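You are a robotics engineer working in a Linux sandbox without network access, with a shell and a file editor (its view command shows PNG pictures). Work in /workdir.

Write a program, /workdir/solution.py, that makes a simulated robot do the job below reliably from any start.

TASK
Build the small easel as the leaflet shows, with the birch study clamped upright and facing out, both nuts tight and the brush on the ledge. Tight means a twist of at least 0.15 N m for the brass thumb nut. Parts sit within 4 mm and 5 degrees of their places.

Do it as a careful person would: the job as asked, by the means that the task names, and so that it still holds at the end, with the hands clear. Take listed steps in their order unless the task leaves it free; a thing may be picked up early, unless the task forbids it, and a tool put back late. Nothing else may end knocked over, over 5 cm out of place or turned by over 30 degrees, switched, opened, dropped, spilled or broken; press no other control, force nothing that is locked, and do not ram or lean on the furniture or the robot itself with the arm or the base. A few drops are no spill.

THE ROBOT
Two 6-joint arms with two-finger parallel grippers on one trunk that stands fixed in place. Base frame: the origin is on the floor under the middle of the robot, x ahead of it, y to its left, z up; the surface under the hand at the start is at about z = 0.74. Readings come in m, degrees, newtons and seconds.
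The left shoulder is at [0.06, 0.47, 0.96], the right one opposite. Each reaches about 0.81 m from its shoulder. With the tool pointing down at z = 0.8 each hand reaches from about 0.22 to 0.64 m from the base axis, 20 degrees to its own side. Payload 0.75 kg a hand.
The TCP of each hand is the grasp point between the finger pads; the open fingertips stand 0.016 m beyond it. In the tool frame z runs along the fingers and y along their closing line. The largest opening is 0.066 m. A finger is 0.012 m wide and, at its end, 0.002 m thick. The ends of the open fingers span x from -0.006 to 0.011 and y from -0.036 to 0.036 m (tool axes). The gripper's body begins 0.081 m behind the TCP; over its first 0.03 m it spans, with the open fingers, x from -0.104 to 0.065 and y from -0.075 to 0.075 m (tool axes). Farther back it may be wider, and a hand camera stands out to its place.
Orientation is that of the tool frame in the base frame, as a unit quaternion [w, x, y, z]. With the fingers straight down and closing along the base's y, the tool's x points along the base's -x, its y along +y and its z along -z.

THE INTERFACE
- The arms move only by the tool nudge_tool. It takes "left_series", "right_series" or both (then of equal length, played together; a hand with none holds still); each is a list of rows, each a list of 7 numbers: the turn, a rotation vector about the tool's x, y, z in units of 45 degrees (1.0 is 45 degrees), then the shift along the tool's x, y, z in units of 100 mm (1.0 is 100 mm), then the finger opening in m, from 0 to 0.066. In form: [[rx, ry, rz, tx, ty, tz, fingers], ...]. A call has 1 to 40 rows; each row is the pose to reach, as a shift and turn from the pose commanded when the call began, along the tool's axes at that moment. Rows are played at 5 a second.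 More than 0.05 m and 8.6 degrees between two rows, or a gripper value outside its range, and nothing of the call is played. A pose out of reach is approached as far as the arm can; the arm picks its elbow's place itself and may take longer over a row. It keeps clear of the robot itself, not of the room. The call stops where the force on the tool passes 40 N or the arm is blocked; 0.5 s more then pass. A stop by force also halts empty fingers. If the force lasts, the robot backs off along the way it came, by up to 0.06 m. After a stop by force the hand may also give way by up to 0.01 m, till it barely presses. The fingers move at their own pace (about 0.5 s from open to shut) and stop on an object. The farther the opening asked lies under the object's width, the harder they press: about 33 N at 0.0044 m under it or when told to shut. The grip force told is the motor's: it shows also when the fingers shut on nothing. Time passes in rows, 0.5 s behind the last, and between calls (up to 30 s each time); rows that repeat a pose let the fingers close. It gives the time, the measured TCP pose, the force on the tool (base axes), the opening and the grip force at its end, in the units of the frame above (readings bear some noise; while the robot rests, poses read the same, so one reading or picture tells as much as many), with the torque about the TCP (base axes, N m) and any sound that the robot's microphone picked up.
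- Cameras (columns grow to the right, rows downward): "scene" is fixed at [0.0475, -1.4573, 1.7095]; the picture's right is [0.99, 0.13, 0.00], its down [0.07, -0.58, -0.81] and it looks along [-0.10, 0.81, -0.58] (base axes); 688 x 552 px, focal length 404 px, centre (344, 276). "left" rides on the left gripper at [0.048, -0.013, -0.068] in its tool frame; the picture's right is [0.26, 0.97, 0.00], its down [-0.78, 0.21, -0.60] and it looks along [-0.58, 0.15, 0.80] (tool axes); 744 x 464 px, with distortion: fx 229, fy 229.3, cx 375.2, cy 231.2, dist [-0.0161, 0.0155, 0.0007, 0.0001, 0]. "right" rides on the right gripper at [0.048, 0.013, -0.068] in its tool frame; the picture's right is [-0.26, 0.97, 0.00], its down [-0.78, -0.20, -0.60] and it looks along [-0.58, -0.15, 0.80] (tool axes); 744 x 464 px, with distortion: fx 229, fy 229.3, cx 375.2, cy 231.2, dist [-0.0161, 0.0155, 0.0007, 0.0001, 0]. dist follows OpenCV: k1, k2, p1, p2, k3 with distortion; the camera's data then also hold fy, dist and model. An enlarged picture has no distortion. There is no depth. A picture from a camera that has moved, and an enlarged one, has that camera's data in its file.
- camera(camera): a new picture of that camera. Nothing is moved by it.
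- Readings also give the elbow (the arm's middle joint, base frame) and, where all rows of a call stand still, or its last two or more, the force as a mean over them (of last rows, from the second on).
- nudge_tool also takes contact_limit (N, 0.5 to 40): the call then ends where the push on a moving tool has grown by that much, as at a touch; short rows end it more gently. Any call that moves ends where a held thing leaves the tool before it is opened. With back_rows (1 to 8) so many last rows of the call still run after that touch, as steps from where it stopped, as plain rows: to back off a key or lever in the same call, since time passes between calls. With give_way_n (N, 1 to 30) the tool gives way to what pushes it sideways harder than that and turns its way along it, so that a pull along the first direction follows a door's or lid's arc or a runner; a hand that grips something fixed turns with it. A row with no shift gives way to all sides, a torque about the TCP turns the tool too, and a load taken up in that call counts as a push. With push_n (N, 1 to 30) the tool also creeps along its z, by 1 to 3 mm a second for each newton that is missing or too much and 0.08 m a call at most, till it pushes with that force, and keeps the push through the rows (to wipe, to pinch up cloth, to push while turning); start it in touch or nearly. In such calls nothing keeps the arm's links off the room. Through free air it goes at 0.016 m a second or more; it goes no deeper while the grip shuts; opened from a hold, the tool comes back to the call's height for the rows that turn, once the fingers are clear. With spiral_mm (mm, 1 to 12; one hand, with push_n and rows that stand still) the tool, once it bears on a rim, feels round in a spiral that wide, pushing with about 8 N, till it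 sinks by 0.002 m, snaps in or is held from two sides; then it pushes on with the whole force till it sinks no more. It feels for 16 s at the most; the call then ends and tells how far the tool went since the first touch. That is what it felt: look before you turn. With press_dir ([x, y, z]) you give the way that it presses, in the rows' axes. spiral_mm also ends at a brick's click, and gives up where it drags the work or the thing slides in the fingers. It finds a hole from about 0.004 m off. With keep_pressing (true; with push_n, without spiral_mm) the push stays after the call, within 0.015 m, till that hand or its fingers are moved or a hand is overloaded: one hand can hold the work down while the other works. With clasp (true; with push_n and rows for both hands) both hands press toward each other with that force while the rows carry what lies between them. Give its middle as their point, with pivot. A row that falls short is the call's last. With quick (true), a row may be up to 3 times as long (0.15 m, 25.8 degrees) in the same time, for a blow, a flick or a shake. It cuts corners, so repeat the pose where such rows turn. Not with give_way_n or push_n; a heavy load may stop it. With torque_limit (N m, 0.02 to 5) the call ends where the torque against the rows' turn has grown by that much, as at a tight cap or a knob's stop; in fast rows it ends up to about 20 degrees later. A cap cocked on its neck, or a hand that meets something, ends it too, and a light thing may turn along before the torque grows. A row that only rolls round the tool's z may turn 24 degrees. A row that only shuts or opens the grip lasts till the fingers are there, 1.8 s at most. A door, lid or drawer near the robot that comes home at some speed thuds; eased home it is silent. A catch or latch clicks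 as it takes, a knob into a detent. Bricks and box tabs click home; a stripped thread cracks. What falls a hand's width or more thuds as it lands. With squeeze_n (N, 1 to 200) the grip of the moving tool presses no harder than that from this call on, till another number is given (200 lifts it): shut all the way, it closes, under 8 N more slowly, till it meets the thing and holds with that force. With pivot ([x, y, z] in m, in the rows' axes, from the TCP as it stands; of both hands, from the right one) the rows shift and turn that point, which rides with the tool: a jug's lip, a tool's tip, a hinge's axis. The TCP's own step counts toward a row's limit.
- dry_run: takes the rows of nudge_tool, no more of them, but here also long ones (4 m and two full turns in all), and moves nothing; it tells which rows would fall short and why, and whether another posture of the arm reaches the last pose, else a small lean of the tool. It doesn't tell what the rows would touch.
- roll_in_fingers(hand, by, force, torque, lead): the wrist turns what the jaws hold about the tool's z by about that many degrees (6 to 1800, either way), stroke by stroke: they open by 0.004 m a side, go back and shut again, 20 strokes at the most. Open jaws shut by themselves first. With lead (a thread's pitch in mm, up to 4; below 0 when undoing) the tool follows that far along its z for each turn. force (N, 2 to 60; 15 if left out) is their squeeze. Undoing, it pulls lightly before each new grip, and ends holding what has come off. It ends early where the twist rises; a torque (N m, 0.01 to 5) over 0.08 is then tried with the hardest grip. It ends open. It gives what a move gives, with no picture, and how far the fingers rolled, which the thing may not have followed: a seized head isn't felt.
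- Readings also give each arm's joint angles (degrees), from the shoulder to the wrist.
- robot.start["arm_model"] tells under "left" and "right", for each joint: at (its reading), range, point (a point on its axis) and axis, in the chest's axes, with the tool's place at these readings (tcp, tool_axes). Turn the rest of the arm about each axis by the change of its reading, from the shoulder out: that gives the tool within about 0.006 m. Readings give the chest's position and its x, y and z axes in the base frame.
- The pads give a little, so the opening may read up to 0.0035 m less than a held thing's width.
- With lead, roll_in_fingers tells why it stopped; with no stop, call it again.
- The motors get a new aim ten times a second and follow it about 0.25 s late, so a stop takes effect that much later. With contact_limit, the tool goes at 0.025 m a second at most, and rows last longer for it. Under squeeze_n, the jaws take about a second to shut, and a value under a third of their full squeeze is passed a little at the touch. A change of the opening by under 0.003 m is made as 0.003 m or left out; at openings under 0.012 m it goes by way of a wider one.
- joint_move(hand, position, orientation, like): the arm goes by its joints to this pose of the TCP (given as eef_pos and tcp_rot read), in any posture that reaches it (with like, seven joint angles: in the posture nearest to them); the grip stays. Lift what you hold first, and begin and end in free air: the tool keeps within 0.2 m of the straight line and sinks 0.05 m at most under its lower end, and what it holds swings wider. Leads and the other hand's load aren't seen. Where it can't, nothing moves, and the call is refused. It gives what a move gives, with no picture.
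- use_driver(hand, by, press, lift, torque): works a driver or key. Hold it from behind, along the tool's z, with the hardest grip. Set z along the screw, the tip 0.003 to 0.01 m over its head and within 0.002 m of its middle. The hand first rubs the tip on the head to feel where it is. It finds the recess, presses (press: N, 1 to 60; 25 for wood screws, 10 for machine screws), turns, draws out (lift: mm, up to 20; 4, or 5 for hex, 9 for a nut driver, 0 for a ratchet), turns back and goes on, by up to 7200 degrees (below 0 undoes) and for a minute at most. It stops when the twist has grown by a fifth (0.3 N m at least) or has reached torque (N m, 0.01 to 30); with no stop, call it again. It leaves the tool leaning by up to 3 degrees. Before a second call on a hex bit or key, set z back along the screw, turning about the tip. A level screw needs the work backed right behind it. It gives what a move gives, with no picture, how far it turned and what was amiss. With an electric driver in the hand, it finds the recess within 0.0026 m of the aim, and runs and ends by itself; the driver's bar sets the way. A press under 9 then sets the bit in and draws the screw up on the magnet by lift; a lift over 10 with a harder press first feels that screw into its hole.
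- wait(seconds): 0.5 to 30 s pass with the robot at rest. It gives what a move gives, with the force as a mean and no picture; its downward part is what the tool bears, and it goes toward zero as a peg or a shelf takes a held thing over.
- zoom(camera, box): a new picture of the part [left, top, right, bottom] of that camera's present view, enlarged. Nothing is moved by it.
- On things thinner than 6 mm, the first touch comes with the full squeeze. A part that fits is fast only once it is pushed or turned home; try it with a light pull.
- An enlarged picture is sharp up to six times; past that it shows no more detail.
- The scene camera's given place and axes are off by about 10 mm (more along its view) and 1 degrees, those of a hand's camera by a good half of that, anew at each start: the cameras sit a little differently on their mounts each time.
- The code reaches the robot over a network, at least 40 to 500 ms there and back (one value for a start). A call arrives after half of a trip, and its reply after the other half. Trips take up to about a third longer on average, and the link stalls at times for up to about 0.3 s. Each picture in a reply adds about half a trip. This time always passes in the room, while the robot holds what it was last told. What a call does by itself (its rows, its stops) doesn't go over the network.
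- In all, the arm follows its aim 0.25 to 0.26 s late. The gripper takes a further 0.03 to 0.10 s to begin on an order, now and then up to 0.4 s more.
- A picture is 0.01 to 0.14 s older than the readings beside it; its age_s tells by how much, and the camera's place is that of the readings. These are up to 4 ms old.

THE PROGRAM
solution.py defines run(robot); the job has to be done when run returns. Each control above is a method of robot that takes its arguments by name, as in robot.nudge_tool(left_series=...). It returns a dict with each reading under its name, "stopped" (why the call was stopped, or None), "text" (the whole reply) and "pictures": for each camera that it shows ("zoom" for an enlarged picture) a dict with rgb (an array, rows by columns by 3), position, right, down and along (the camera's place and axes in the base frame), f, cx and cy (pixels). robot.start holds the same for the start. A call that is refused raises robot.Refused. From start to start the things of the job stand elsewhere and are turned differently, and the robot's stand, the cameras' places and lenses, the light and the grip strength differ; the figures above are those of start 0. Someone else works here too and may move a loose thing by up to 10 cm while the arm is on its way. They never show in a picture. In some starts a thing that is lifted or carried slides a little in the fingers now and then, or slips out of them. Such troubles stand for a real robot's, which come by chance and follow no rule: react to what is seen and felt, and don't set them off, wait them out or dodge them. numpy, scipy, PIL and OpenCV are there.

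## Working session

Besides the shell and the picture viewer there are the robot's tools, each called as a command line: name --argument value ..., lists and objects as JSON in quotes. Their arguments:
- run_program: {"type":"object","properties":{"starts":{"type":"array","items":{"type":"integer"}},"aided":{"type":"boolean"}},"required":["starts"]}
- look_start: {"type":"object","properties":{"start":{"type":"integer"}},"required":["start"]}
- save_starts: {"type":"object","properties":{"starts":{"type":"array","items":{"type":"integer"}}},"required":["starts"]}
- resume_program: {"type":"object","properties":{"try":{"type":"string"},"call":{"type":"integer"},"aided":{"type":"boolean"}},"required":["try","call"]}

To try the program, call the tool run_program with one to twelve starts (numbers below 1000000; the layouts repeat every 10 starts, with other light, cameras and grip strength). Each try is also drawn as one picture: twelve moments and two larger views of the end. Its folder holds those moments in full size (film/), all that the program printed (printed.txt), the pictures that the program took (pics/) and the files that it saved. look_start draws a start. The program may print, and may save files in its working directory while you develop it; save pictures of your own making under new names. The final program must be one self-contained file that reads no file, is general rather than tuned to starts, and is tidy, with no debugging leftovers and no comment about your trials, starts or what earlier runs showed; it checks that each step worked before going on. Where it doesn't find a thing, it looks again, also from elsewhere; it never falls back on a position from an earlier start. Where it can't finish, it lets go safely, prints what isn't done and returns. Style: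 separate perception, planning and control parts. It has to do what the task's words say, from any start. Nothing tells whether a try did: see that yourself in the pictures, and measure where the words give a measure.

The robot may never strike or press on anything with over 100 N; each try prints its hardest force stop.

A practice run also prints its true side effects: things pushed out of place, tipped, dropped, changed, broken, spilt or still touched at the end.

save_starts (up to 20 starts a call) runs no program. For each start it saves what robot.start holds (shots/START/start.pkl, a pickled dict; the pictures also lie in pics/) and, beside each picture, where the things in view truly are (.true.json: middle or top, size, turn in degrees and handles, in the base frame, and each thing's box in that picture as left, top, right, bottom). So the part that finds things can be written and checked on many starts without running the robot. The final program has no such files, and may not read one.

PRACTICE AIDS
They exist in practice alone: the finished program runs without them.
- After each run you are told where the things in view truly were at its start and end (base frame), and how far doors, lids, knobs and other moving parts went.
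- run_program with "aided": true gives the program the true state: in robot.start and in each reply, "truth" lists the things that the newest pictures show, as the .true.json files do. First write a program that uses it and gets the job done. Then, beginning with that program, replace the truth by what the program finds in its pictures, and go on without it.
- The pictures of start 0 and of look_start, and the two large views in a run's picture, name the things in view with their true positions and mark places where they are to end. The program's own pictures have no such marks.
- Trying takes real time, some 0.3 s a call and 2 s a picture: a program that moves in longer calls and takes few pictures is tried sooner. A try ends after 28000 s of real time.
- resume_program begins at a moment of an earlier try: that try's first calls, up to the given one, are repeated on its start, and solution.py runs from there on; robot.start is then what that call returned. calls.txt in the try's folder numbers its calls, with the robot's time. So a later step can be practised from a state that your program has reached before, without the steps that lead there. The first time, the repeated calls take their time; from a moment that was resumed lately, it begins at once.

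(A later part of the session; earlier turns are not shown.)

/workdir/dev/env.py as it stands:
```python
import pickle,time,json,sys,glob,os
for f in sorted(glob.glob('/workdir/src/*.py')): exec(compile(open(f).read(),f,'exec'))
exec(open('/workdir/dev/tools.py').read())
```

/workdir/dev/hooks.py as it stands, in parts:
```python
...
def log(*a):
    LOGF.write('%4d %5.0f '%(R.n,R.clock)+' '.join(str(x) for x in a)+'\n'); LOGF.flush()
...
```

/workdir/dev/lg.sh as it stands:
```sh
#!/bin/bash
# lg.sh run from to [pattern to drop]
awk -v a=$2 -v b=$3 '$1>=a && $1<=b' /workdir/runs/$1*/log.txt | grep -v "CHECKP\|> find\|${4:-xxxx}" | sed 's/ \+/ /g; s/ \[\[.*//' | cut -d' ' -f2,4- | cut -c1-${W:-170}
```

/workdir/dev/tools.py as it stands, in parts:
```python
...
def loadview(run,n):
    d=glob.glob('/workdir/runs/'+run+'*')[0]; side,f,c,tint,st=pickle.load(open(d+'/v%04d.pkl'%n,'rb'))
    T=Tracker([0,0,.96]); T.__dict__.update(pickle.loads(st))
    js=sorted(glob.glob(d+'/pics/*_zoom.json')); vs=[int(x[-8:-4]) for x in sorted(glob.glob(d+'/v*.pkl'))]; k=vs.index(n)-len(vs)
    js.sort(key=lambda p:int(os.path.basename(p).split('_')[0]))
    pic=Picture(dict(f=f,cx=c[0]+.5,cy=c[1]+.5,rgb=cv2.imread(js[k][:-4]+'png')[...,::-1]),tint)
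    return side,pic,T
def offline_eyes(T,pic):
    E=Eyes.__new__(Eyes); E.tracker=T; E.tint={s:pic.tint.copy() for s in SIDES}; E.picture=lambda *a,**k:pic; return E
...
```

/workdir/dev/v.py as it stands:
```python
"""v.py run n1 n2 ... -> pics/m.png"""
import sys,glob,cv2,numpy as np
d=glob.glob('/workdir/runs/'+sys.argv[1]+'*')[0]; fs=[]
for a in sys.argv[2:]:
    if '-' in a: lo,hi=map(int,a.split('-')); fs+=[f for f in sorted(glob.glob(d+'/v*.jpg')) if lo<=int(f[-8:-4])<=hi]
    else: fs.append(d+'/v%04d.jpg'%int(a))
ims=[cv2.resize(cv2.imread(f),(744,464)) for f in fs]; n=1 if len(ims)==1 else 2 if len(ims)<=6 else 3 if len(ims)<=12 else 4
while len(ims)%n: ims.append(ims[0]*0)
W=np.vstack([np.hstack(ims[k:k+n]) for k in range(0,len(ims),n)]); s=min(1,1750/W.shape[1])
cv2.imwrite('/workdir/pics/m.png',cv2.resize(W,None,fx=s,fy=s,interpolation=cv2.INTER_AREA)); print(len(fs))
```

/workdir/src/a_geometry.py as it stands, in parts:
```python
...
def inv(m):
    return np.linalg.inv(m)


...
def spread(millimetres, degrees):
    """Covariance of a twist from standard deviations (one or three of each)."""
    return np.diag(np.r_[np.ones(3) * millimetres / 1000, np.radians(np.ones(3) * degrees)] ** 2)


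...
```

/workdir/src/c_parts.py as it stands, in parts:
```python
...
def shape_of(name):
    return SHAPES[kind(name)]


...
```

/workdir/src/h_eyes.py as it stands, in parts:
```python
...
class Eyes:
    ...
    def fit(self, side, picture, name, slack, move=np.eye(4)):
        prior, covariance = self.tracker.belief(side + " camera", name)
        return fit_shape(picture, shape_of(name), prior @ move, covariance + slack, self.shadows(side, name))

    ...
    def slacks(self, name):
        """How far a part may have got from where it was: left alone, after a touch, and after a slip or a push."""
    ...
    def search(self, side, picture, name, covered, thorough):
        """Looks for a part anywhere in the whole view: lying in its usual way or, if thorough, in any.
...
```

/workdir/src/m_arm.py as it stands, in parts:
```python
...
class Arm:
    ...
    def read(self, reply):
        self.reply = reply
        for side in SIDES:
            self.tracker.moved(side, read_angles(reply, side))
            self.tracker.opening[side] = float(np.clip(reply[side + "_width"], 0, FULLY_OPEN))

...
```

```bash
cd /workdir; python dev/v.py 041_start122 242 244 247 249 251 255 263 267 268 274 276 279 281 284 291 294; W=150 dev/lg.sh 041_start122 255 334 'grip' | grep -vE "see" | head -70
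```

```text
16
256 move left 30mm err [-1.2 1.2 0.6] 0.2deg F [-2.8 1.7 1.2] w 30.9
258 move left 21mm err [ 0. 2.5 -0.7] 0.1deg F [-3.3 1.5 1. ] w 30.9
259 move left 3mm err [-0. 1.1 -1.3] 0.2deg F [-1.5 1.4 1.7] w 30.9
260 move left 2mm err [-0.4 0.1 -0.9] 0.1deg F [ 0.8 -0.3 -2.5] w 30.9
262 move left 55mm err [-0.7 1.3 -1.3] 0.3deg F [ 0.5 0. -2.9] w 16.8
263 PLAN mast [left,pinch[ 0.5 -0.1 105. ] z[ 1. 0. -0.3] y[ 0. -1. -0.],seat 1.2] [-65. 67. 37. 67. 63. 88.]
265 move left 300mm err [15.2 6.3 63.9] 6.9deg F [ 0.6 6.4 21.6] w 17.2
265 > watch right [ 0.5 -0.1 0.8] [mast,ledge]
266 move right 336mm err [-0.2 -1. -0. ] 0.2deg F [0.1 0.1 0.9] w 66.0
268 * mast offs [ 5.8 4.5 129. ] turn [-1.6 -1.8 0.5] doubt 0.59 pinch [ 1. -0.4 111.5] z [ 56.3 -0.6 -10.9]
268 > line_up 0.0485
269 move left 80mm err [18.7 8.5 66.6] 6.8deg F [ 1.7 3.2 22.5] w 17.2
270 move left 70mm err [19.9 8. 65.9] 7.0deg F [ 1. 7.7 22.7] w 17.2
271 TROUBLE something holds the mast back
274 PLAN mast [left,pinch[ 1.6 -0.4 111.8] z[ 1. -0. -0.1] y[-0. -1. 0.],hand over 0.7] [-77. 48. 72. 109. 55. 144.]
274 > hand_over left mast hand over 0.7
275 move left 175mm err [-0.5 0.4 -0.4] 0.1deg F [ 1.3 -5.4 -2.5] w 17.0
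276 > reach_for right mast pinch[ 0. 0. 165.] z[-0.7 0. -0.7] y[0. 1. 0.]
278 move right 135mm err [0.3 0.8 0.2] 0.2deg F [-0.7 -0.2 1. ] w 30.9
280 move right 30mm err [-0. -0.5 1. ] 0.2deg F [ 4.3 -0.8 -2.6] w 30.9
282 move right 30mm err [-0.2 0.1 2.3] 0.3deg F [ 2.5 -0.4 -2. ] w 30.9
283 move right 2mm err [ 0.6 -0.6 -0. ] 0.2deg F [1.7 0.8 1.8] w 30.9
285 move right 21mm err [-0.5 -1.6 -0.4] 0.4deg F [ 0.5 -0.7 -1.3] w 30.9
286 move right 2mm err [ 0.1 -0.2 -0.1] 0.4deg F [ 0. -1. -2.] w 30.9
287 > let_go left
290 move left 50mm contact err [-0.3 -1.3 -0.2] 0.3deg F [ 1. -5.3 -1.4] w 29.9
291 > watch left [ 0.4 -0.1 1. ] [mast]
293 move left 82mm err [ 0.4 -1.2 1.1] 0.3deg F [ 0.1 -2.2 -1.4] w 29.9
294 PLAN mast [right,pinch[ -5.1 2.1 236.1] z[-0.7 -0. -0.7] y[ 0. 1. -0.],hand over 1.0] [ 30. 18. 85. 43. 70. -36.]
294 > hand_over right mast hand over 1.0
295 move right 109mm err [-1. 0.3 -0.3] 0.3deg F [ 0.9 -0.8 -3.3] w 16.8
296 > reach_for left mast pinch[ 0. 0. 125.] z[ 0. -1. -0.3] y[1. 0. 0.]
297 move left 118mm err [ 1. 0.4 -1.3] 0.3deg F [-0.6 -0.1 -0.2] w 29.9
299 move left 5mm err [-0.5 -0.1 -0.5] 0.3deg F [ 1.8 -5.1 -0.4] w 29.9
301 move left 31mm err [-0.3 -0.7 -0.7] 0.2deg F [ 0. -0.6 3.2] w 29.9
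303 move left 29mm err [-1.3 -0.3 -0.9] 0.4deg F [-3.5 4.9 -0.2] w 29.9
305 move left 19mm err [-1.6 1.1 -1.3] 0.3deg F [-1.9 3.8 -0.3] w 29.9
306 move left 2mm err [-0. 0.7 -2. ] 0.2deg F [-2.3 4.5 -0.5] w 29.9
307 move left 2mm err [ 1.2 -0.2 0.5] 0.2deg F [-1.3 0.4 -2. ] w 29.9
308 > let_go right
311 move right 50mm contact err [ 0.8 -1.6 0.2] 0.1deg F [ 0.6 0.4 -2.4] w 29.9
312 PLAN mast [left,pinch[ 0.3 0.3 125. ] z[-0. -1. -0.3] y[ 1. -0. 0.],seat 0.5] [-36. 59. 56. -90. 54. 99.]
313 move left 100mm err [-0.6 0.5 -1.6] 0.3deg F [-6.7 5.1 0.3] w 15.0
313 > watch right [ 0.5 -0.1 0.8] [mast,ledge]
314 move right 163mm err [ 0. -0.5 -1.7] 0.1deg F [ 0.5 -0.8 2.1] w 29.9
316 * mast offs [-0.1 -4.5 67.2] turn [-1. -0. 0.1] doubt 0.70 pinch [ 0.1 2. 124.8] z [ -0.7 -55.1 -15.8]
316 > line_up 0.0485
317 move left 19mm err [-0.6 0.4 -2.6] 0.2deg F [-0.8 1.6 0.7] w 15.0
318 move left 3mm err [-0.1 0.4 1.5] 0.2deg F [ 0.5 -0.4 -4.1] w 15.0
320 * mast offs [-0. 0.4 50.4] turn [-0. -0.1 -0.1] doubt 0.59 pinch [ 0.1 2. 124.5] z [ -0.4 -55.1 -15.9]
320 > lower 0.0355
321 move left 15mm contact err [ 0.1 0.5 -1.8] 0.2deg F [-0.7 -0.3 0.9] w 15.0
323 * mast offs [-0.6 0.5 33.7] turn [-0. 0.3 -0.2] doubt 0.75 pinch [ 0.1 2.1 124.5] z [ -0.3 -55.1 -15.8]
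323 > lower 0.0163
324 move left 17mm contact err [ 0.3 -0.9 1.2] 0.2deg F [ 0.9 -1.2 1.6] w 15.0
326 * mast offs [-0.9 -0.1 17.5] turn [ 0.4 0.4 -0.1] doubt 0.72 pinch [ 0.2 2.2 124.4] z [ -0.2 -55.2 -15.3]
326 > lower -0.0030
327 move left 21mm contact err [ 0.8 -1.5 4.2] 0.2deg F [0.9 1.5 2.3] w 15.0
329 * mast offs [-0.7 -0.2 1.4] turn [ 0.5 0.3 -0.1] doubt 0.74 pinch [ 0.2 1.8 124.4] z [ -0.1 -55.4 -14.7]
329 > let_go left
332 move left 110mm contact err [-0.3 -0.2 0.7] 0.2deg F [ 5.5 -2.8 -2.5] w 27.9
334 = ledge [0.1 0.4 0.8] [ 0.1 -0.4 -0.3]
334 = upright 1 [ 0.1 -0.3 1. ] [ 1. 1.5 -0.8]
334 = upright 2 [-0.5 0.1 3.3] [-0.1 0.4 -0.9]
334 = mast [ 2.1 0.7 -0.9] [0.5 0.9 0.2]
334 STEP 7
334 PLAN study [right,pinch[ 0. -30. 70.] z[ 0. 0.5 -0.9] y[-1. -0. -0.],seat 1.9] [ 24. 36. 75. 34. 70. -76.]
334 > reach_for right study pinch[ 0. -30. 70.] z[ 0. 0.5 -0.9] y[-1. -0. -0.]
```

View /workdir/pics/m.png

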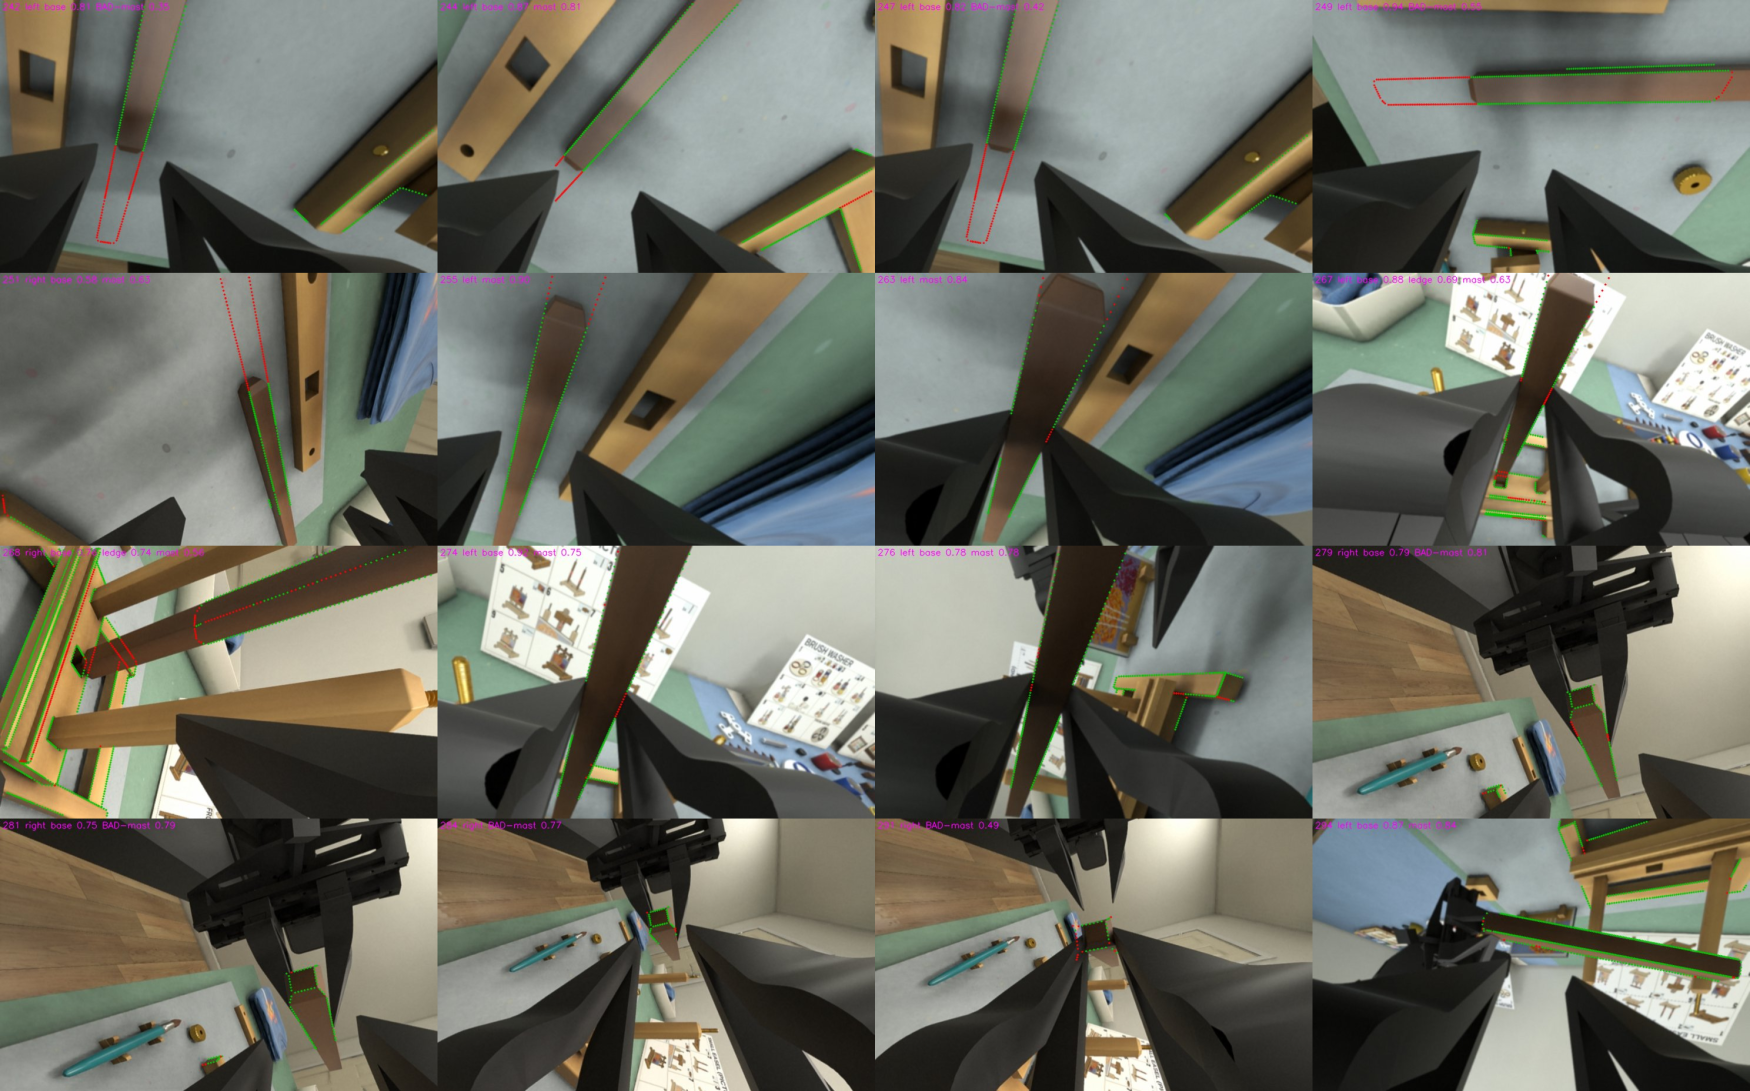

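```bash
cd /workdir; grep -E "mast" runs/041_start122/log.txt | head -12 | cut -c1-190; cat src/n_skills.py
```

```text
  13    11 > find [base,study,ledge,mast]
  26    38     see 25 left mast 0.99/208
  76   140     see 75 right base 0.83/324 board 0.91/166 study 0.96/226 ledge 0.74/187 upright 1 0.99/107 upright 2 0.99/101 clamp 0.80/64 brush 0.72/17 BAD-nut 1 0.53/14 BAD-mast 0.48/64/s0
  79   148     see 78 left base 0.97/55 board 0.90/277 upright 1 0.71/106 upright 2 0.82/93 brush 0.73/17 nut 1 0.64/12 BAD-mast 0.63/102/s0.06 rail 0.71/139
 239   442 > find [base,mast]
 239   442 PLAN mast [left,pinch[  0.   0. 145.] z[1. 0. 0.] y[0. 1. 0.],seat 1.1] [ -66.   66.   40.   85.   65. -103.]
 239   442 > reach_for left mast pinch[  0.   0. 145.] z[1. 0. 0.] y[0. 1. 0.]
 242   451     see 242 left base 0.81/98 BAD-mast 0.35/187/s0.00
 242   451 > visit mast
 242   451 > watch left [0.5 0.2 0.8] [mast]
 244   456     see 244 left base 0.87/163 mast 0.81/185
 244   456 TROUBLE the mast does not show from the hand
# ============================================================================
# CONTROL 2: moving about, looking, and handling a part
# ============================================================================


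class Handling:
    def __init__(self, robot):
        self.robot, self.tracker = robot, Tracker(np.round(robot.start["chest position"], 3))
        self.arms = {side: Arm(robot, self.tracker, side) for side in SIDES}
        for side in SIDES:
            self.arms[side].partner = self.arms[OTHER[side]]
        self.eyes, self.planner = Eyes(robot, self.tracker), Planner(self.tracker)

    # ---- moving about

    def drive(self, side, goals, gap=-0.002):
        """Goes to the first of some postures that has a gap round it and a free way to it. Tells whether there was one."""
        for goal in goals:
            route = np.isfinite(goal).all() and self.planner.route(side, goal, gap)
            if route:
                if not self.arms[side].follow(route[0], np.interp(route[1], (0.005, FAR), (SLOW, FAST))):
                    raise Trouble(f"the {side} arm was stopped on its way")
                return True
        return False

    def park(self, side):
        return self.drive(side, self.arms[side].solve(RESTING[side]))

    def travel(self, side, tools):
        """Goes to the first of some poses of the tool that it can, with an idle other arm sent home if that stands in the way."""
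        goals, idle = self.arms[side].solve(np.array(tools)), not self.tracker.held(OTHER[side])
        if not (self.drive(side, goals) or idle and self.park(OTHER[side]) and self.drive(side, goals)):
            raise Trouble(f"the {side} arm has no free way")

    def make_way(self, side, tools):
        """Sends the other arm home if it stands near some poses of this one."""
        postures = self.arms[side].solve(np.array(tools))
        space = self.planner.space(side, self.planner.arm(OTHER[side]))
        if space.gaps(postures[np.isfinite(postures).all(axis=1)], FULLY_OPEN).min(initial=FAR) < 0.025:
            self.park(OTHER[side])

    # ---- looking

    def watch(self, side, focus, names=(), busy=(), **options):
        """Brings a camera to where it sees the named parts near a focus, clear of some poses (busy) of the other tool."""
        subjects = [(shape_of(name), self.tracker.place(name)) for name in names]
        postures = [self.arms[OTHER[side]].solve(tool) for tool in busy]
        bodies = [body for angles in postures if np.isfinite(angles).all() for body in self.planner.arm(OTHER[side], angles)]
        return self.drive(side, self.planner.view(side, focus, subjects, busy=bodies, **options)[:5])

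    def calibrate(self, side):
        self.arms[side].anchor()
        for opening in (0.03, FULLY_OPEN):
            self.arms[side].grip(opening)
            self.eyes.calibrate(side)

    def find(self, names):
        """Looks over the board, each time where it has been seen least, till the named parts are known."""
        tracker, eyes = self.tracker, self.eyes
        grid = np.stack(np.meshgrid(*(np.arange(-half, half + 0.01, 0.025) for half in BOARD_HALF + 0.025), [0.01]), -1).reshape(-1, 3)
        wants, lookers = np.ones(len(grid)), [side for side in SIDES if not tracker.held(side)]
        for count in range(16):
            missing = [name for name in names if not tracker.knows(name)]
            if not missing:
                return
            points, views = apply(tracker.place("board") if tracker.knows("board") else IN_FRONT, grid), {}
            for side in lookers:
                if self.arms[side].fingers < FULLY_OPEN:
                    self.arms[side].grip(FULLY_OPEN)
                views[side] = self.planner.overview(side, points, wants, functools.partial(eyes.shown, side, eyes.covered(side, own=True)))
            side = max(views, key=lambda side: views[side][1])
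            if self.drive(side, views[side][0][:2]) or self.park(OTHER[side]) and self.drive(side, views[side][0]):
                wants[eyes.shown(side, eyes.covered(side), apply(inv(tracker.place(side + " camera")), points))] *= 0.15
                for hint in eyes.survey(side, missing, thorough=count > 7):
                    near = np.linalg.norm(points[:, None, :2] - hint[::5, :2], axis=2).min(axis=1) < 0.04
                    wants[near] = 30 * np.median(wants) / max(1, near.sum()) ** 0.5
        missing = [name for name in names if not tracker.knows(name)]
        if missing:
            raise Missing("cannot find: " + ", ".join(missing))

    def sight(self, side, name):
        """Measures a part from where the camera is. Tells whether it was seen."""
        return name in self.eyes.look(side, [name], self.eyes.whole(name), [name])

    def visit(self, name):
        """Measures a part from a good viewpoint. Tells whether it was seen."""
        middle, near = middle_of(name, self.tracker.place(name)), 0.1 + 0.3 * shape_of(name).size.max()
        sides = sorted(SIDES, key=lambda side: abs(SHOULDERS[side][1, 3] - middle[1]))
        return any(self.watch(side, middle, [name], distances=(near, 0.33), elevations=(20, 85)) and self.sight(side, name)
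                   for side in sides if not self.tracker.held(side))

    def locate(self, name):
        """The same, but a part that is not there is forgotten."""
        if not self.visit(name):
            self.tracker.forget(name)
            raise Trouble(f"the {name} is not where it was")

    def check_hold(self, side, name):
        """Measures a held part, with the other hand's camera if its own does not show it."""
        other, views = OTHER[side], []
        if self.sight(side, name):
            return
        for _ in range(3):
            self.watch(other, middle_of(name, self.tracker.place(name)), [name], distances=(0.18, 0.42), used=views)
            views.append(self.tracker.place(other + " camera")[:3, 3])
            if name in self.eyes.look(other, [name], self.eyes.whole(name, 0.03), [name]):
                return
        raise Trouble(f"the {name} is not seen in the fingers")

    # ---- taking and letting go

    def reach_for(self, side, name, grasp):
        """Brings the open fingers round a part, measuring it on the way."""
        tracker, arm, planned, opening = self.tracker, self.arms[side], self.tracker.place(name), grasp.openings[0]
        parent = tracker.parent[name]

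        def target(back):
            return tracker.place(name) @ grasp.poses[0] @ shift(z=-back)

        def look_from(back):
            arm.settle(target(back), 0.004 if back > 0.03 else 0.002)
            if not self.sight(side, name) and parent == "room" and name != "base" and back > 0.03:
                self.locate(name)
                raise Trouble(f"the {name} does not show from the hand")
            if np.linalg.norm(apply(tracker.place(name) - planned, grasp.poses[0][:3, 3])) > (0.015 if parent == "room" else 0.03):
                raise Trouble(f"the {name} has moved")

        if parent not in SIDES:
            self.make_way(side, [target(0), target(STAND_OFF), shift(z=LIFT) @ target(0)])
        if arm.fingers > opening + 0.003:
            arm.grip(opening)
        far = max(self.planner.stand_off(side, target(0), opening), 0.08 * (parent in SIDES))
        near = min(far, STAND_OFF)
        self.travel(side, [target(far), target(near)])
        arm.grip(opening)
        if apart(arm.tool(), target(0))[0] > near + 0.02:
            look_from(far)
        look_from(near)
        arm.settle(target(near), 0.004, loose=target(0)[:3, 2])
        look_from(0.02)
        if arm.settle(target(0.02), 0.002) > 0.005 or arm.settle(target(0), 0.0015) > 0.004:
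            self.let_go(side, opening)
            raise Trouble(f"the fingers do not get round the {name}")

    def close_on(self, side, name, grasp):
        self.reach_for(side, name, grasp)
        if not -0.0045 < self.arms[side].grip(0) - grasp.widths[0] < 0.003:
            self.let_go(side, grasp.openings[0])
            raise Trouble(f"the fingers did not close on the {name}")

    def take(self, side, name, grasp):
        self.close_on(side, name, grasp)
        hold = hold_of(name, grasp.poses[0])
        carry = adjoint(hold @ shift(*PINCH))
        self.tracker.add(name, side, inv(hold), carry @ spread((2, 0.7, 2), (2.5, 3, 1.5)) @ carry.T)

    def let_go(self, side, opening=None):
        """Opens the fingers and draws them back. What they held stays where it is."""
        tracker, arm, name = self.tracker, self.arms[side], self.tracker.held(side)
        if arm.fingers == 0:
            arm.relax()
        if name:
            tracker.attach(name, "room")
        arm.grip(opening or opening_for(tracker.opening[side]))
        arm.line(arm.tool() @ shift(z=-self.planner.stand_off(side, arm.tool(), arm.fingers)), free=False)

    def pick_up(self, side, name, grasp):
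        """Lifts a part, and sets it down again if it does not come up as it should. The study would fall over, so it stays in the hand."""
        arm, tracker = self.arms[side], self.tracker
        self.take(side, name, grasp)
        below, hold = arm.tool(), tracker.local[name]
        try:
            if not arm.line(shift(z=LIFT) @ below):
                raise Trouble(f"the {name} did not come up")
            self.check_hold(side, name)
            if apart(tracker.local[name], hold)[1] > 20:
                raise Trouble(f"the {name} has swung in the fingers")
        except Trouble:
            if arm.holds() and name != "study":
                arm.line(below, CREEP, free=False)
                self.let_go(side)
            if not arm.holds():
                tracker.forget(name)
            raise

    def hand_over(self, side, name, step):
        self.travel(side, [step.place @ inv(self.tracker.local[name])])
        self.sight(side, name)
        self.take(OTHER[side], name, step.grasp)
        self.let_go(side)
        self.check_hold(OTHER[side], name)

    def lay(self, side, name, step):
        tracker, arm = self.tracker, self.arms[side]

        def target(height):
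            return shift(z=height) @ step.place @ inv(tracker.local[name])

        self.make_way(side, [target(0), target(LIFT), target(0) @ shift(z=-STAND_OFF)])
        self.travel(side, [target(LIFT)])
        if name not in self.eyes.look(side, ["board", name], self.eyes.whole(name, 0.1), [name]):
            self.check_hold(side, name)
        if arm.settle(target(0.012), 0.002) > BLOCKED:
            raise Trouble(f"something holds the {name} back")
        self.sight(side, name)
        arm.line(target(-0.003), CREEP, free=False)
        self.let_go(side)
        tracker.add(name, "room", flat_near(name, tracker.place(name)), shape_of(name).spread(2, 2))
        if not self.sight(side, name):
            self.locate(name)
        self.eyes.rest(name)
```

```bash
cd /workdir; cat src/f_tracker.py; sed -n '/def view(/,/def overview/p' src/k_planner.py; cat src/p_job.py
```

```text
# ============================================================================
# PERCEPTION 2: keeping track of the parts and of the arms' own errors
# ============================================================================

JOINT_ERROR = np.array([0.8, 0.8, 0.8, 2.0, 1.5, 2.0])
WOBBLE = spread(0.35, 0.08)
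FIT_FLOOR = spread(0.12, 0.07)


class Tracker:
    """A Kalman filter over a tree of poses. Each arm is a chain of root, joints, tool (named by its side)
    and camera. A part hangs on the room, on the base or on the tool that holds it."""

    def __init__(self, chest):
        self.parent, self.local, self.slot, self.lever, self.lost = {}, {}, {}, {}, {}
        self.covariance = np.zeros((0, 0))
        self.readings = {side: np.zeros(6) for side in SIDES}
        self.offsets = {side: np.zeros(6) for side in SIDES}
        self.opening = {side: FULLY_OPEN for side in SIDES}
        self.add("trunk", "room", shift(*chest), spread((0.1, 0.1, 8), 0.05))
        for side in SIDES:
            self.add(side + " root", "trunk", SHOULDERS[side], spread(3, 0.25))
            self.add(side + " joints", side + " root", np.eye(4), np.diag(np.radians(JOINT_ERROR) ** 2))
            self.add(side, side + " joints", np.eye(4), WOBBLE)
            self.add(side + " camera", side, MOUNTS[side], spread((3.5, 3.5, 6), 0.6))

    def add(self, name, parent, local, covariance):
        """Enters a pose, and forgets what was known of it."""
        if name not in self.slot:
            self.slot[name] = slice(len(self.covariance), len(self.covariance) + 6)
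            self.covariance = np.pad(self.covariance, (0, 6))
        slot = self.slot[name]
        self.covariance[slot], self.covariance[:, slot] = 0, 0
        self.covariance[slot, slot] = covariance
        self.parent[name], self.local[name] = parent, local
        self.lost.pop(name, None)

    def forget(self, name):
        """A part is not where it was. The easel counts as in the way there till it has been found."""
        if self.knows(name):
            self.lost[name] = self.place(name)
            if name != "base":
                del self.parent[name]

    def knows(self, name):
        return name in self.parent and name not in self.lost

    def parts(self):
        return [name for name in self.parent if kind(name) in SHAPES]

    def children(self, parent):
        return [name for name in self.parts() if self.parent[name] == parent]

    def held(self, side):
        return next(iter(self.children(side)), None)

    def place(self, name):
        return np.eye(4) if name == "room" else self.place(self.parent[name]) @ self.local[name]

    def angles(self, side):
        """The true joint angles."""
        return self.readings[side] + self.offsets[side]

    def linkage(self, side):
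        return Linkage(self.place(side + " root"))

    def slope(self, name):
        """The twist of a pose for each error in the filter."""
        if name == "room":
            return np.zeros((6, len(self.covariance)))
        slope = adjoint(inv(self.local[name])) @ self.slope(self.parent[name])
        slope[:, self.slot[name]] += self.lever.get(name, np.eye(6))
        return slope

    def between(self, frame, name):
        """The pose of name in the axes of frame, and its slope."""
        relative = inv(self.place(frame)) @ self.place(name)
        return relative, self.slope(name) - adjoint(inv(relative)) @ self.slope(frame)

    def belief(self, frame, name):
        """The pose of name in the axes of frame, and its covariance."""
        relative, slope = self.between(frame, name)
        return relative, slope @ self.covariance @ slope.T

    def attach(self, name, parent):
        self.local[name], slope = self.between(parent, name)
        change = np.eye(len(self.covariance))
        change[self.slot[name]] = slope
        self.parent[name], self.covariance = parent, change @ self.covariance @ change.T

    def loosen(self, name, covariance):
        self.covariance[self.slot[name], self.slot[name]] += covariance

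    def moved(self, side, readings):
        """Takes new joint readings. The tool's small unexplained error fades as the arm moves on."""
        keep, slot = np.exp(-np.sqrt(np.abs(readings - self.readings[side]).max() / 25)), self.slot[side]
        self.covariance[slot] *= keep
        self.covariance[:, slot] *= keep
        self.loosen(side, (1 - keep ** 2) * WOBBLE)
        self.local[side], self.readings[side] = blend(np.eye(4), self.local[side], keep), readings
        self.bend(side)

    def bend(self, side):
        self.local[side + " joints"], self.lever[side + " joints"] = ARM.tool(self.angles(side)), ARM.jacobian(self.angles(side))

    def step(self, change):
        for name in self.parent:
            if name in self.lever:
                self.offsets[kind(name)] += np.degrees(change[self.slot[name]])
                self.bend(kind(name))
            else:
                self.local[name] = self.local[name] @ from_twist(change[self.slot[name]])

    def correct(self, frame, name, place, information, pull=np.zeros(6)):
        """Takes a measurement of name in the axes of frame. Its cost for a twist t
        from place is t @ information @ t / 2 - pull @ t."""
        total = np.zeros(len(self.covariance))
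        for _ in range(3):
            relative, slope = self.between(frame, name)
            miss = to_twist(inv(place) @ relative) - slope @ total
            gain = self.covariance @ slope.T @ np.linalg.inv(np.eye(6) + information @ slope @ self.covariance @ slope.T)
            change = gain @ (pull - information @ miss) - total
            self.step(change)
            total += change
        self.covariance = self.covariance - gain @ information @ slope @ self.covariance
        self.covariance = (self.covariance + self.covariance.T) / 2

    def take(self, frame, name, fit):
        """Takes a Fit, trusting it no further than FIT_FLOOR."""
        soften = np.linalg.inv(np.eye(6) + fit.information @ FIT_FLOOR)
        self.correct(frame, name, fit.place, soften @ fit.information, soften @ fit.pull)

    def assume(self, frame, name, place, covariance, axes=np.eye(4)):
        """Takes it that name lies at place, within a covariance given in axes (a pose in those of name)."""
        back = adjoint(inv(axes))
        self.correct(frame, name, place, back.T @ np.linalg.inv(covariance) @ back)


    def view(self, side, focus, subjects, distances=(0.12, 0.32), elevations=(5, 80), busy=(), used=()):
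        """Postures, the best first, from which a camera sees the edges of some bodies (subjects) near the focus.
        They keep clear of the busy bodies, and differ from the camera positions already used."""
        bodies = self.scenery() + self.arm(OTHER[side])
        cameras, angles, costs = self.cameras(side, [focus], distances, elevations, (20, 33))
        best = self.free_among(side, angles, costs, bodies + list(busy), 70)
        cameras, angles, costs = cameras[best], angles[best], costs[best]
        solids = [solid for shape, place in bodies[2:] for solid in shape.solids_at(place)]
        for k, eye in enumerate(cameras[:, :3, 3]):
            costs[k] += 6 * np.linalg.norm(eye - focus) + sum(max(0, 2 - angle_between(eye - focus, old - focus) / 25) for old in used)
            moved = [(np.c_[planes[:, :3], planes[:, 3] - planes[:, :3] @ eye], centre - eye, radius) for planes, centre, radius in solids]
            for shape, place in subjects:
                points, _, _, seen = shape.contour(apply(inv(place), eye))
                points = apply(place, points)
                near = np.argsort(np.linalg.norm(points - focus, axis=1))[:400:4]
                lengths = np.linalg.norm(np.cross(unit(points[near] - eye), shape.direction[near] @ place[:3, :3].T), axis=1)
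                costs[k] -= 1.5 * np.log((lengths * (seen[near] & ~hidden(points[near] - eye, moved))).mean() + 0.02)
        return angles[np.argsort(costs)]


# ============================================================================
# THE JOB
# ============================================================================


class Job(Handling):
    def __init__(self, robot):
        super().__init__(robot)
        self.tight = set()

    # ---- trying till it works

    @contextlib.contextmanager
    def attempt(self, action):
        """Tells the planner whether an action worked."""
        self.planner.setbacks[action] += 1
        yield
        self.planner.setbacks.clear()

    def recover(self):
        """Frees the hands that carry nothing, and makes sure of where the easel stands and how the other hands hold their parts."""
        for side, arm in self.arms.items():
            name = self.tracker.held(side)
            if name and not arm.holds():
                self.tracker.forget(name)
            if arm.fingers == 0 and not self.tracker.held(side):
                self.let_go(side)
        if self.tracker.knows("base") and not (any(self.sight(side, "base") for side in SIDES) or self.visit("base")):
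            self.tracker.forget("base")
        self.find(["base"])
        for side in filter(self.tracker.held, SIDES):
            with contextlib.suppress(Trouble):
                self.check_hold(side, self.tracker.held(side))

    def persist(self, what, done, step, tries=24):
        troubled, searches = False, 0
        for _ in range(tries):
            try:
                if troubled:
                    self.recover()
                troubled = False
                if done():
                    return
                step()
            except (Trouble, self.robot.Refused) as trouble:
                troubled, searches = True, searches + isinstance(trouble, Missing)
                if searches > 3:
                    raise
                print("Trying again:", trouble)
        if troubled or not done():
            raise Trouble(what)

    # ---- fitting parts

    def seat(self, side, name, step):
        tracker, seating = self.tracker, Seating(self, name, step.place)
        self.planner.tried[name].append(seating.tool(0))
        seating.run()
        if kind(name) == "nut":
            tracker.attach(name, "base")
            return
        self.let_go(side)
        tracker.add(name, "base", inv(tracker.place("base")) @ seating.place(0), shape_of(name).spread(1.5, 1.2))
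        if not [watcher for watcher in SIDES if self.sight(watcher, name)] or self.planner.progress(name) != "seated":
            self.locate(name)
        if self.planner.progress(name) != "seated":
            tracker.attach(name, "room")
            raise Trouble(f"the {name} does not sit in its place")

    def advance(self, name, steps=None):
        """Takes one step with a part towards its seat."""
        self.find(["base", name])
        held, progress = self.tracker.parent[name] in SIDES, self.planner.progress(name)
        if progress == "seated" and not held:
            return self.tracker.attach(name, "base")
        plan = self.planner.next_step(name, steps) if held else self.planner.first_step(name, steps)
        if not plan:
            self.planner.setbacks["no way"] += 1
            if not held:
                self.locate(name)
                self.eyes.rest(name)
            raise Trouble(f"there is no way to handle the {name}")
        side, grasp, step = plan
        with self.attempt(step.action if held else "pick up"):
            if held:
                {"seat": self.seat, "hand over": self.hand_over, "lay": self.lay}[step.action](side, name, step)
            else:
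                (self.take if progress == "entered" else self.pick_up)(side, name, grasp)

    def fitted(self, name):
        return self.tracker.parent.get(name) == "base"

    def fit(self, name):
        self.persist(f"the {name} is not fitted", lambda: self.fitted(name), lambda: self.advance(name))

    def screw_on(self, name):
        def step():
            if not any(map(self.tracker.held, SIDES)):
                self.easel_to_station(1.6)
            if self.fitted(name):
                Screwing(self, name).run()
                self.tight.add(name)
            else:
                self.advance(name)

        self.persist(f"the {name} is not tight", lambda: name in self.tight, step, 28)

    def make_handy(self, name):
        """Moves a nut that the finished frame would put out of reach."""
        later, lane = self.planner.foresee()

        def allowed(places, gap=0.025):
            clear = Obstacles([(SHAPES["base"], place) for place in lane[::3]]).gaps_of(shape_of(name), places) > gap
            return clear & later.handy(name, places)

        def done():
            place = self.tracker.parent.get(name) == "room" and self.tracker.place(name)
            return np.any(place) and place[2, 2] > 0.97 and allowed(place[None], 0.005)[0]

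        steps = functools.partial(self.planner.lay_aside, allowed=allowed), *self.planner.ways_down()
        with contextlib.suppress(Trouble):
            if not done():
                self.locate(name)
        with contextlib.suppress(Trouble):
            self.persist(f"the {name} is not put by", done, lambda: self.advance(name, steps), 8)
        self.put_down()

    def put_down(self):
        """Lays down what the hands hold."""
        for name in filter(None, [self.tracker.held(side) for side in SIDES]):
            self.persist(f"the {name} cannot be put down", lambda: self.tracker.parent.get(name) not in SIDES,
                         lambda: self.advance(name, self.planner.ways_down()), 5)

    # ---- dragging

    def drag(self, name, places, tolerance):
        """Drags a part through as many of some poses (in the axes of what bears it) as one grasp allows."""
        tracker = self.tracker
        bearer = tracker.parent[name]
        plan = self.planner.grasp_along(name, tracker.place(bearer) @ places)
        if not plan:
            self.planner.setbacks["no way"] += 1
            raise Trouble(f"there is no way to drag the {name}")
        side, grasp, count = plan
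        with self.attempt("drag"):
            self.close_on(side, name, grasp)
            busy = [tracker.place(bearer) @ place @ grasp.poses[0] for place in places[count - 1::-3]]
            focus = middle_of(name, tracker.place(bearer) @ places[count // 2]) + 0.05 * EZ * (name == "base")
            self.watch(OTHER[side], focus, ["base", "study"], busy + [busy[0] @ shift(z=-STAND_OFF)], distances=(0.25, 0.45), elevations=(20, 65))
            dragging = Dragging(self, side, name)
            dragging.along(places[:count], tolerance if count == len(places) else DRAGS[name].stage / 3)
            self.let_go(side)
            dragging.inspect()

    def mark_home(self):
        """Notes where the easel stands before anything is dragged."""
        self.tracker.add("home", "base", np.eye(4), spread(0.01, 0.01))
        self.tracker.attach("home", "room")

    def centre_study(self, tolerance=0.0018):
        """Slides the study along the ledge till it is in front of the mast. Till its leading edge has passed
        the far upright, it is held off the posts by a turn about the near one."""
        tracker, seat, pivot = self.tracker, SOCKETS @ FITTINGS_OF["study"].seats[0], shift(y=-POST_GAP)

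        def done():
            tracker.loosen("study", SHAPES["study"].spread((0.5, 2, 0.3), 0.3))
            if not self.visit("study"):
                raise Trouble("the study is not seen")
            return abs(tracker.local["study"][1, 3]) < tolerance

        def step():
            offset = tracker.local["study"][1, 3]
            ways = np.linspace(offset, 0, 2 + int(abs(offset) / 0.0028))[1:]
            held_off = seat @ pivot @ rz(1.1) @ inv(pivot)
            self.drag("study", np.array([(held_off if y < -0.01 else seat @ ry(1.7)) @ shift(y=y) for y in ways]), 0.0012)

        self.persist("the study is not in the middle", done, step, 8)

    def easel_to_station(self, content=0.4):
        """Drags the easel to where an arm can get right above its studs, or as near as the board allows.
        With each try, it is content with more strain."""
        tracker, planner, bounds = self.tracker, self.planner, itertools.count(content, 0.35)

        def done():
            cost = planner.nut_costs(tracker.place("base")[None])[0]
            return cost < next(bounds) or cost < 5 and len(planner.lane(tracker.place("home"), planner.nut_costs)) < 3

        def step():
            lane = planner.lane(tracker.place("home"), planner.nut_costs)
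            self.drag("base", lane[len(lane) > 1:], 0.006)

        self.persist("the studs are out of reach", done, step, 8)

    def easel_home(self):
        """Drags the easel back to where it stood. With each try, it is content with being further off."""
        tracker, bounds = self.tracker, itertools.count(0.001, 0.003)

        def done():
            far, turned = apart(tracker.place("base"), tracker.place("home"))
            return far < max(next(bounds), 0.004) and turned < 4.5

        def step():
            home = tracker.place("home")
            lane = self.planner.lane(home, lambda places: 500 * np.linalg.norm((places - home)[:, :3, 3], axis=1))
            self.drag("base", lane[len(lane) > 1:], 0.0025)

        if tracker.knows("home"):
            self.persist("the easel is not back in its place", done, step, 8)

    def try_to(self, step, *arguments):
        """Does a step on which the later ones do not depend."""
        try:
            step(*arguments)
        except Trouble as trouble:
            print("Not done:", trouble)
            self.recover()

    # ---- the order of things

    def prepare(self):
        for side in SIDES:
            self.calibrate(side)
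        for side in SIDES:
            self.eyes.survey(side, [])
        self.find(["base", *LOOSE_PARTS])

    def withdraw(self):
        for side in SIDES + SIDES[:1]:
            self.park(side)

    def steps(self):
        yield self.prepare
        for name in NUTS:
            yield functools.partial(self.make_handy, name)
        for name in FRAME:
            yield functools.partial(self.fit, name)
            if name == "study":
                yield self.mark_home
                yield self.centre_study
        yield self.easel_to_station
        for name in NUTS:
            yield functools.partial(self.screw_on, name)
        yield functools.partial(self.try_to, self.easel_home)
        yield functools.partial(self.try_to, self.centre_study, 0.0026)
        yield functools.partial(self.fit, "brush")
        yield self.withdraw

    def give_up(self):
        """Leaves things as safe and tidy as it can, and tells what is missing."""
        for step in (self.recover, self.put_down, self.easel_home, self.withdraw):
            with contextlib.suppress(Trouble, self.robot.Refused):
                step()
        missing = [name for name in (*FRAME, "brush") if not self.fitted(name)] + [name for name in NUTS if name not in self.tight]
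        print("Not in place or not tight:", ", ".join(missing) or "nothing")


def run(robot):
    job = Job(robot)
    try:
        for step in job.steps():
            step()
    except (Trouble, robot.Refused) as trouble:
        print("Not done:", trouble)
        job.give_up()
```

```bash
cd /workdir; cat > dev/t67.py <<'E'
exec(open('/workdir/dev/env.py').read()); import re
# is a lying post fixed lengthwise by the pictures of the approach?
for d in sorted(glob.glob('runs/041_start*'))+sorted(glob.glob('runs/039_start10[0-5]')):
    cur=None; out=[]
    for l in open(d+'/log.txt'):
        if 'STEP 7' in l: break
        m=re.search(r'> reach_for (\w+) (upright \d|mast)',l)
        if m: cur=m.group(2); out.append([cur[0]]); continue
        if 'grip' in l and ' 0.0 ->' in l or '> visit' in l: cur=None
        m=re.search(r'see (\d+) ',l)
        if m and cur:
            side,pic,T=loadview(d[5:],int(m.group(1)))
            if T.parent[cur]!='room': cur=None; out.pop(); continue
            E=offline_eyes(T,pic); f=E.fit(side,pic,cur,E.slacks(cur)[1])
            if f: out[-1].append(round(1e3*np.linalg.inv(f.information+np.linalg.inv(shape_of(cur).spread(10,3)))[2,2]**.5,1))
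    print(d[5:],out)
E
timeout 550 python dev/t67.py; grep -n "def spread" -A8 src/b_shape.py src/a_geometry.py
```

```text
041_start120 [['u', np.float64(2.0), np.float64(2.1)], ['u', np.float64(2.0), np.float64(2.1)], ['m', np.float64(3.9), np.float64(10.0)]]
041_start121 [['u', np.float64(4.5), np.float64(10.0)], ['u', np.float64(3.7), np.float64(3.9), np.float64(10.0)], ['m', np.float64(3.8), np.float64(10.0)]]
041_start122 [['u', np.float64(2.0), np.float64(4.8)], ['u', np.float64(1.9), np.float64(4.8)], ['m', np.float64(10.0)], ['m', np.float64(10.0)], ['m', np.float64(10.0), np.float64(10.0)]]
041_start123 [['u', np.float64(1.4), np.float64(1.5)], ['u', np.float64(1.8), np.float64(4.7)], ['m', np.float64(4.3), np.float64(10.0)]]
041_start124 [['u', np.float64(1.4), np.float64(1.5)], ['u', np.float64(1.8), np.float64(1.9)], ['m', np.float64(4.4), np.float64(10.0)]]
041_start125 [['u', np.float64(1.7), np.float64(1.9)], ['u', np.float64(2.6), np.float64(5.8)], ['m', np.float64(4.0), np.float64(10.0)]]
041_start126 [['u', np.float64(2.2), np.float64(5.3)], ['u', np.float64(3.9), np.float64(4.0), np.float64(10.0)], ['m', np.float64(3.9), np.float64(4.1)]]
041_start127 [['u', np.float64(1.8), np.float64(4.5)], ['u', np.float64(0.2), np.float64(0.2)], ['u', np.float64(2.2), np.float64(5.3)], ['m', np.float64(4.0), np.float64(10.0)]]
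041_start128 [['u', np.float64(1.6), np.float64(1.7)], ['u', np.float64(2.1), np.float64(5.0)], ['m', np.float64(4.8), np.float64(10.0)]]
041_start129 [['u', np.float64(1.4), np.float64(1.5)], ['u', np.float64(3.5), np.float64(4.0), np.float64(10.0)], ['u', np.float64(2.3), np.float64(2.5)], ['m', np.float64(3.6), np.float64(10.0)]]
041_start132 [['u', np.float64(4.4), np.float64(10.0)], ['u', np.float64(3.4), np.float64(3.8), np.float64(10.0)], ['m', np.float64(3.7), np.float64(10.0)]]
041_start136 [['u', np.float64(2.0), np.float64(5.1)], ['u', np.float64(2.5), np.float64(5.8)], ['m', np.float64(3.8), np.float64(4.3)]]
039_start100 [['u', np.float64(1.8), np.float64(1.8)], ['u', np.float64(6.0), np.float64(6.1)], ['m', np.float64(4.9), np.float64(10.0)]]
039_start101 [['u', np.float64(1.8), np.float64(1.9)], ['u', np.float64(2.2), np.float64(5.2)], ['m', np.float64(3.9), np.float64(10.0)]]
039_start102 [['u', np.float64(0.3), np.float64(0.3)], ['u', np.float64(3.7), np.float64(4.0), np.float64(10.0)], ['u', np.float64(10.0)], ['u', np.float64(0.5), np.float64(0.3)], ['m', np.float64(10.0)], ['m', np.float64(10.0), np.float64(10.0)]]
039_start103 [['u', np.float64(1.6), np.float64(1.6)], ['u', np.float64(2.0), np.float64(5.1)], ['m', np.float64(10.0), np.float64(10.0)]]
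039_start104 [['u', np.float64(1.7), np.float64(1.8)], ['u', np.float64(2.0), np.float64(2.2), np.float64(5.0)], ['m', np.float64(4.6), np.float64(10.0)]]
039_start105 [['u', np.float64(1.7), np.float64(1.7)], ['u', np.float64(2.0), np.float64(2.1), np.float64(5.1)], ['m', np.float64(4.7), np.float64(10.0)]]
src/b_shape.py:93:    def spread(self, millimetres, degrees, axes=np.eye(4)):
src/b_shape.py-94-        """Covariance of a twist that is given about the shape's centre, in the axes of a rotation."""
src/b_shape.py-95-        carry = adjoint(pose(axes, self.centre))
src/b_shape.py-96-        return carry @ spread(millimetres, degrees) @ carry.T
src/b_shape.py-97-
src/b_shape.py-98-    def solids_at(self, place, grow=0.0):
src/b_shape.py-99-        result = []
src/b_shape.py-100-        for planes, centre, radius in self.solids:
src/b_shape.py-101-            normals = planes[:, :3] @ place[:3, :3].T
--
src/a_geometry.py:108:def spread(millimetres, degrees):
src/a_geometry.py-109-    """Covariance of a twist from standard deviations (one or three of each)."""
src/a_geometry.py-110-    return np.diag(np.r_[np.ones(3) * millimetres / 1000, np.radians(np.ones(3) * degrees)] ** 2)
src/a_geometry.py-111-
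src/a_geometry.py-112-
src/a_geometry.py-113-def angle_between(a, b):
src/a_geometry.py-114-    return float(np.degrees(np.arccos(np.clip(unit(a) @ unit(b), -1, 1))))
src/a_geometry.py-115-
src/a_geometry.py-116-
```

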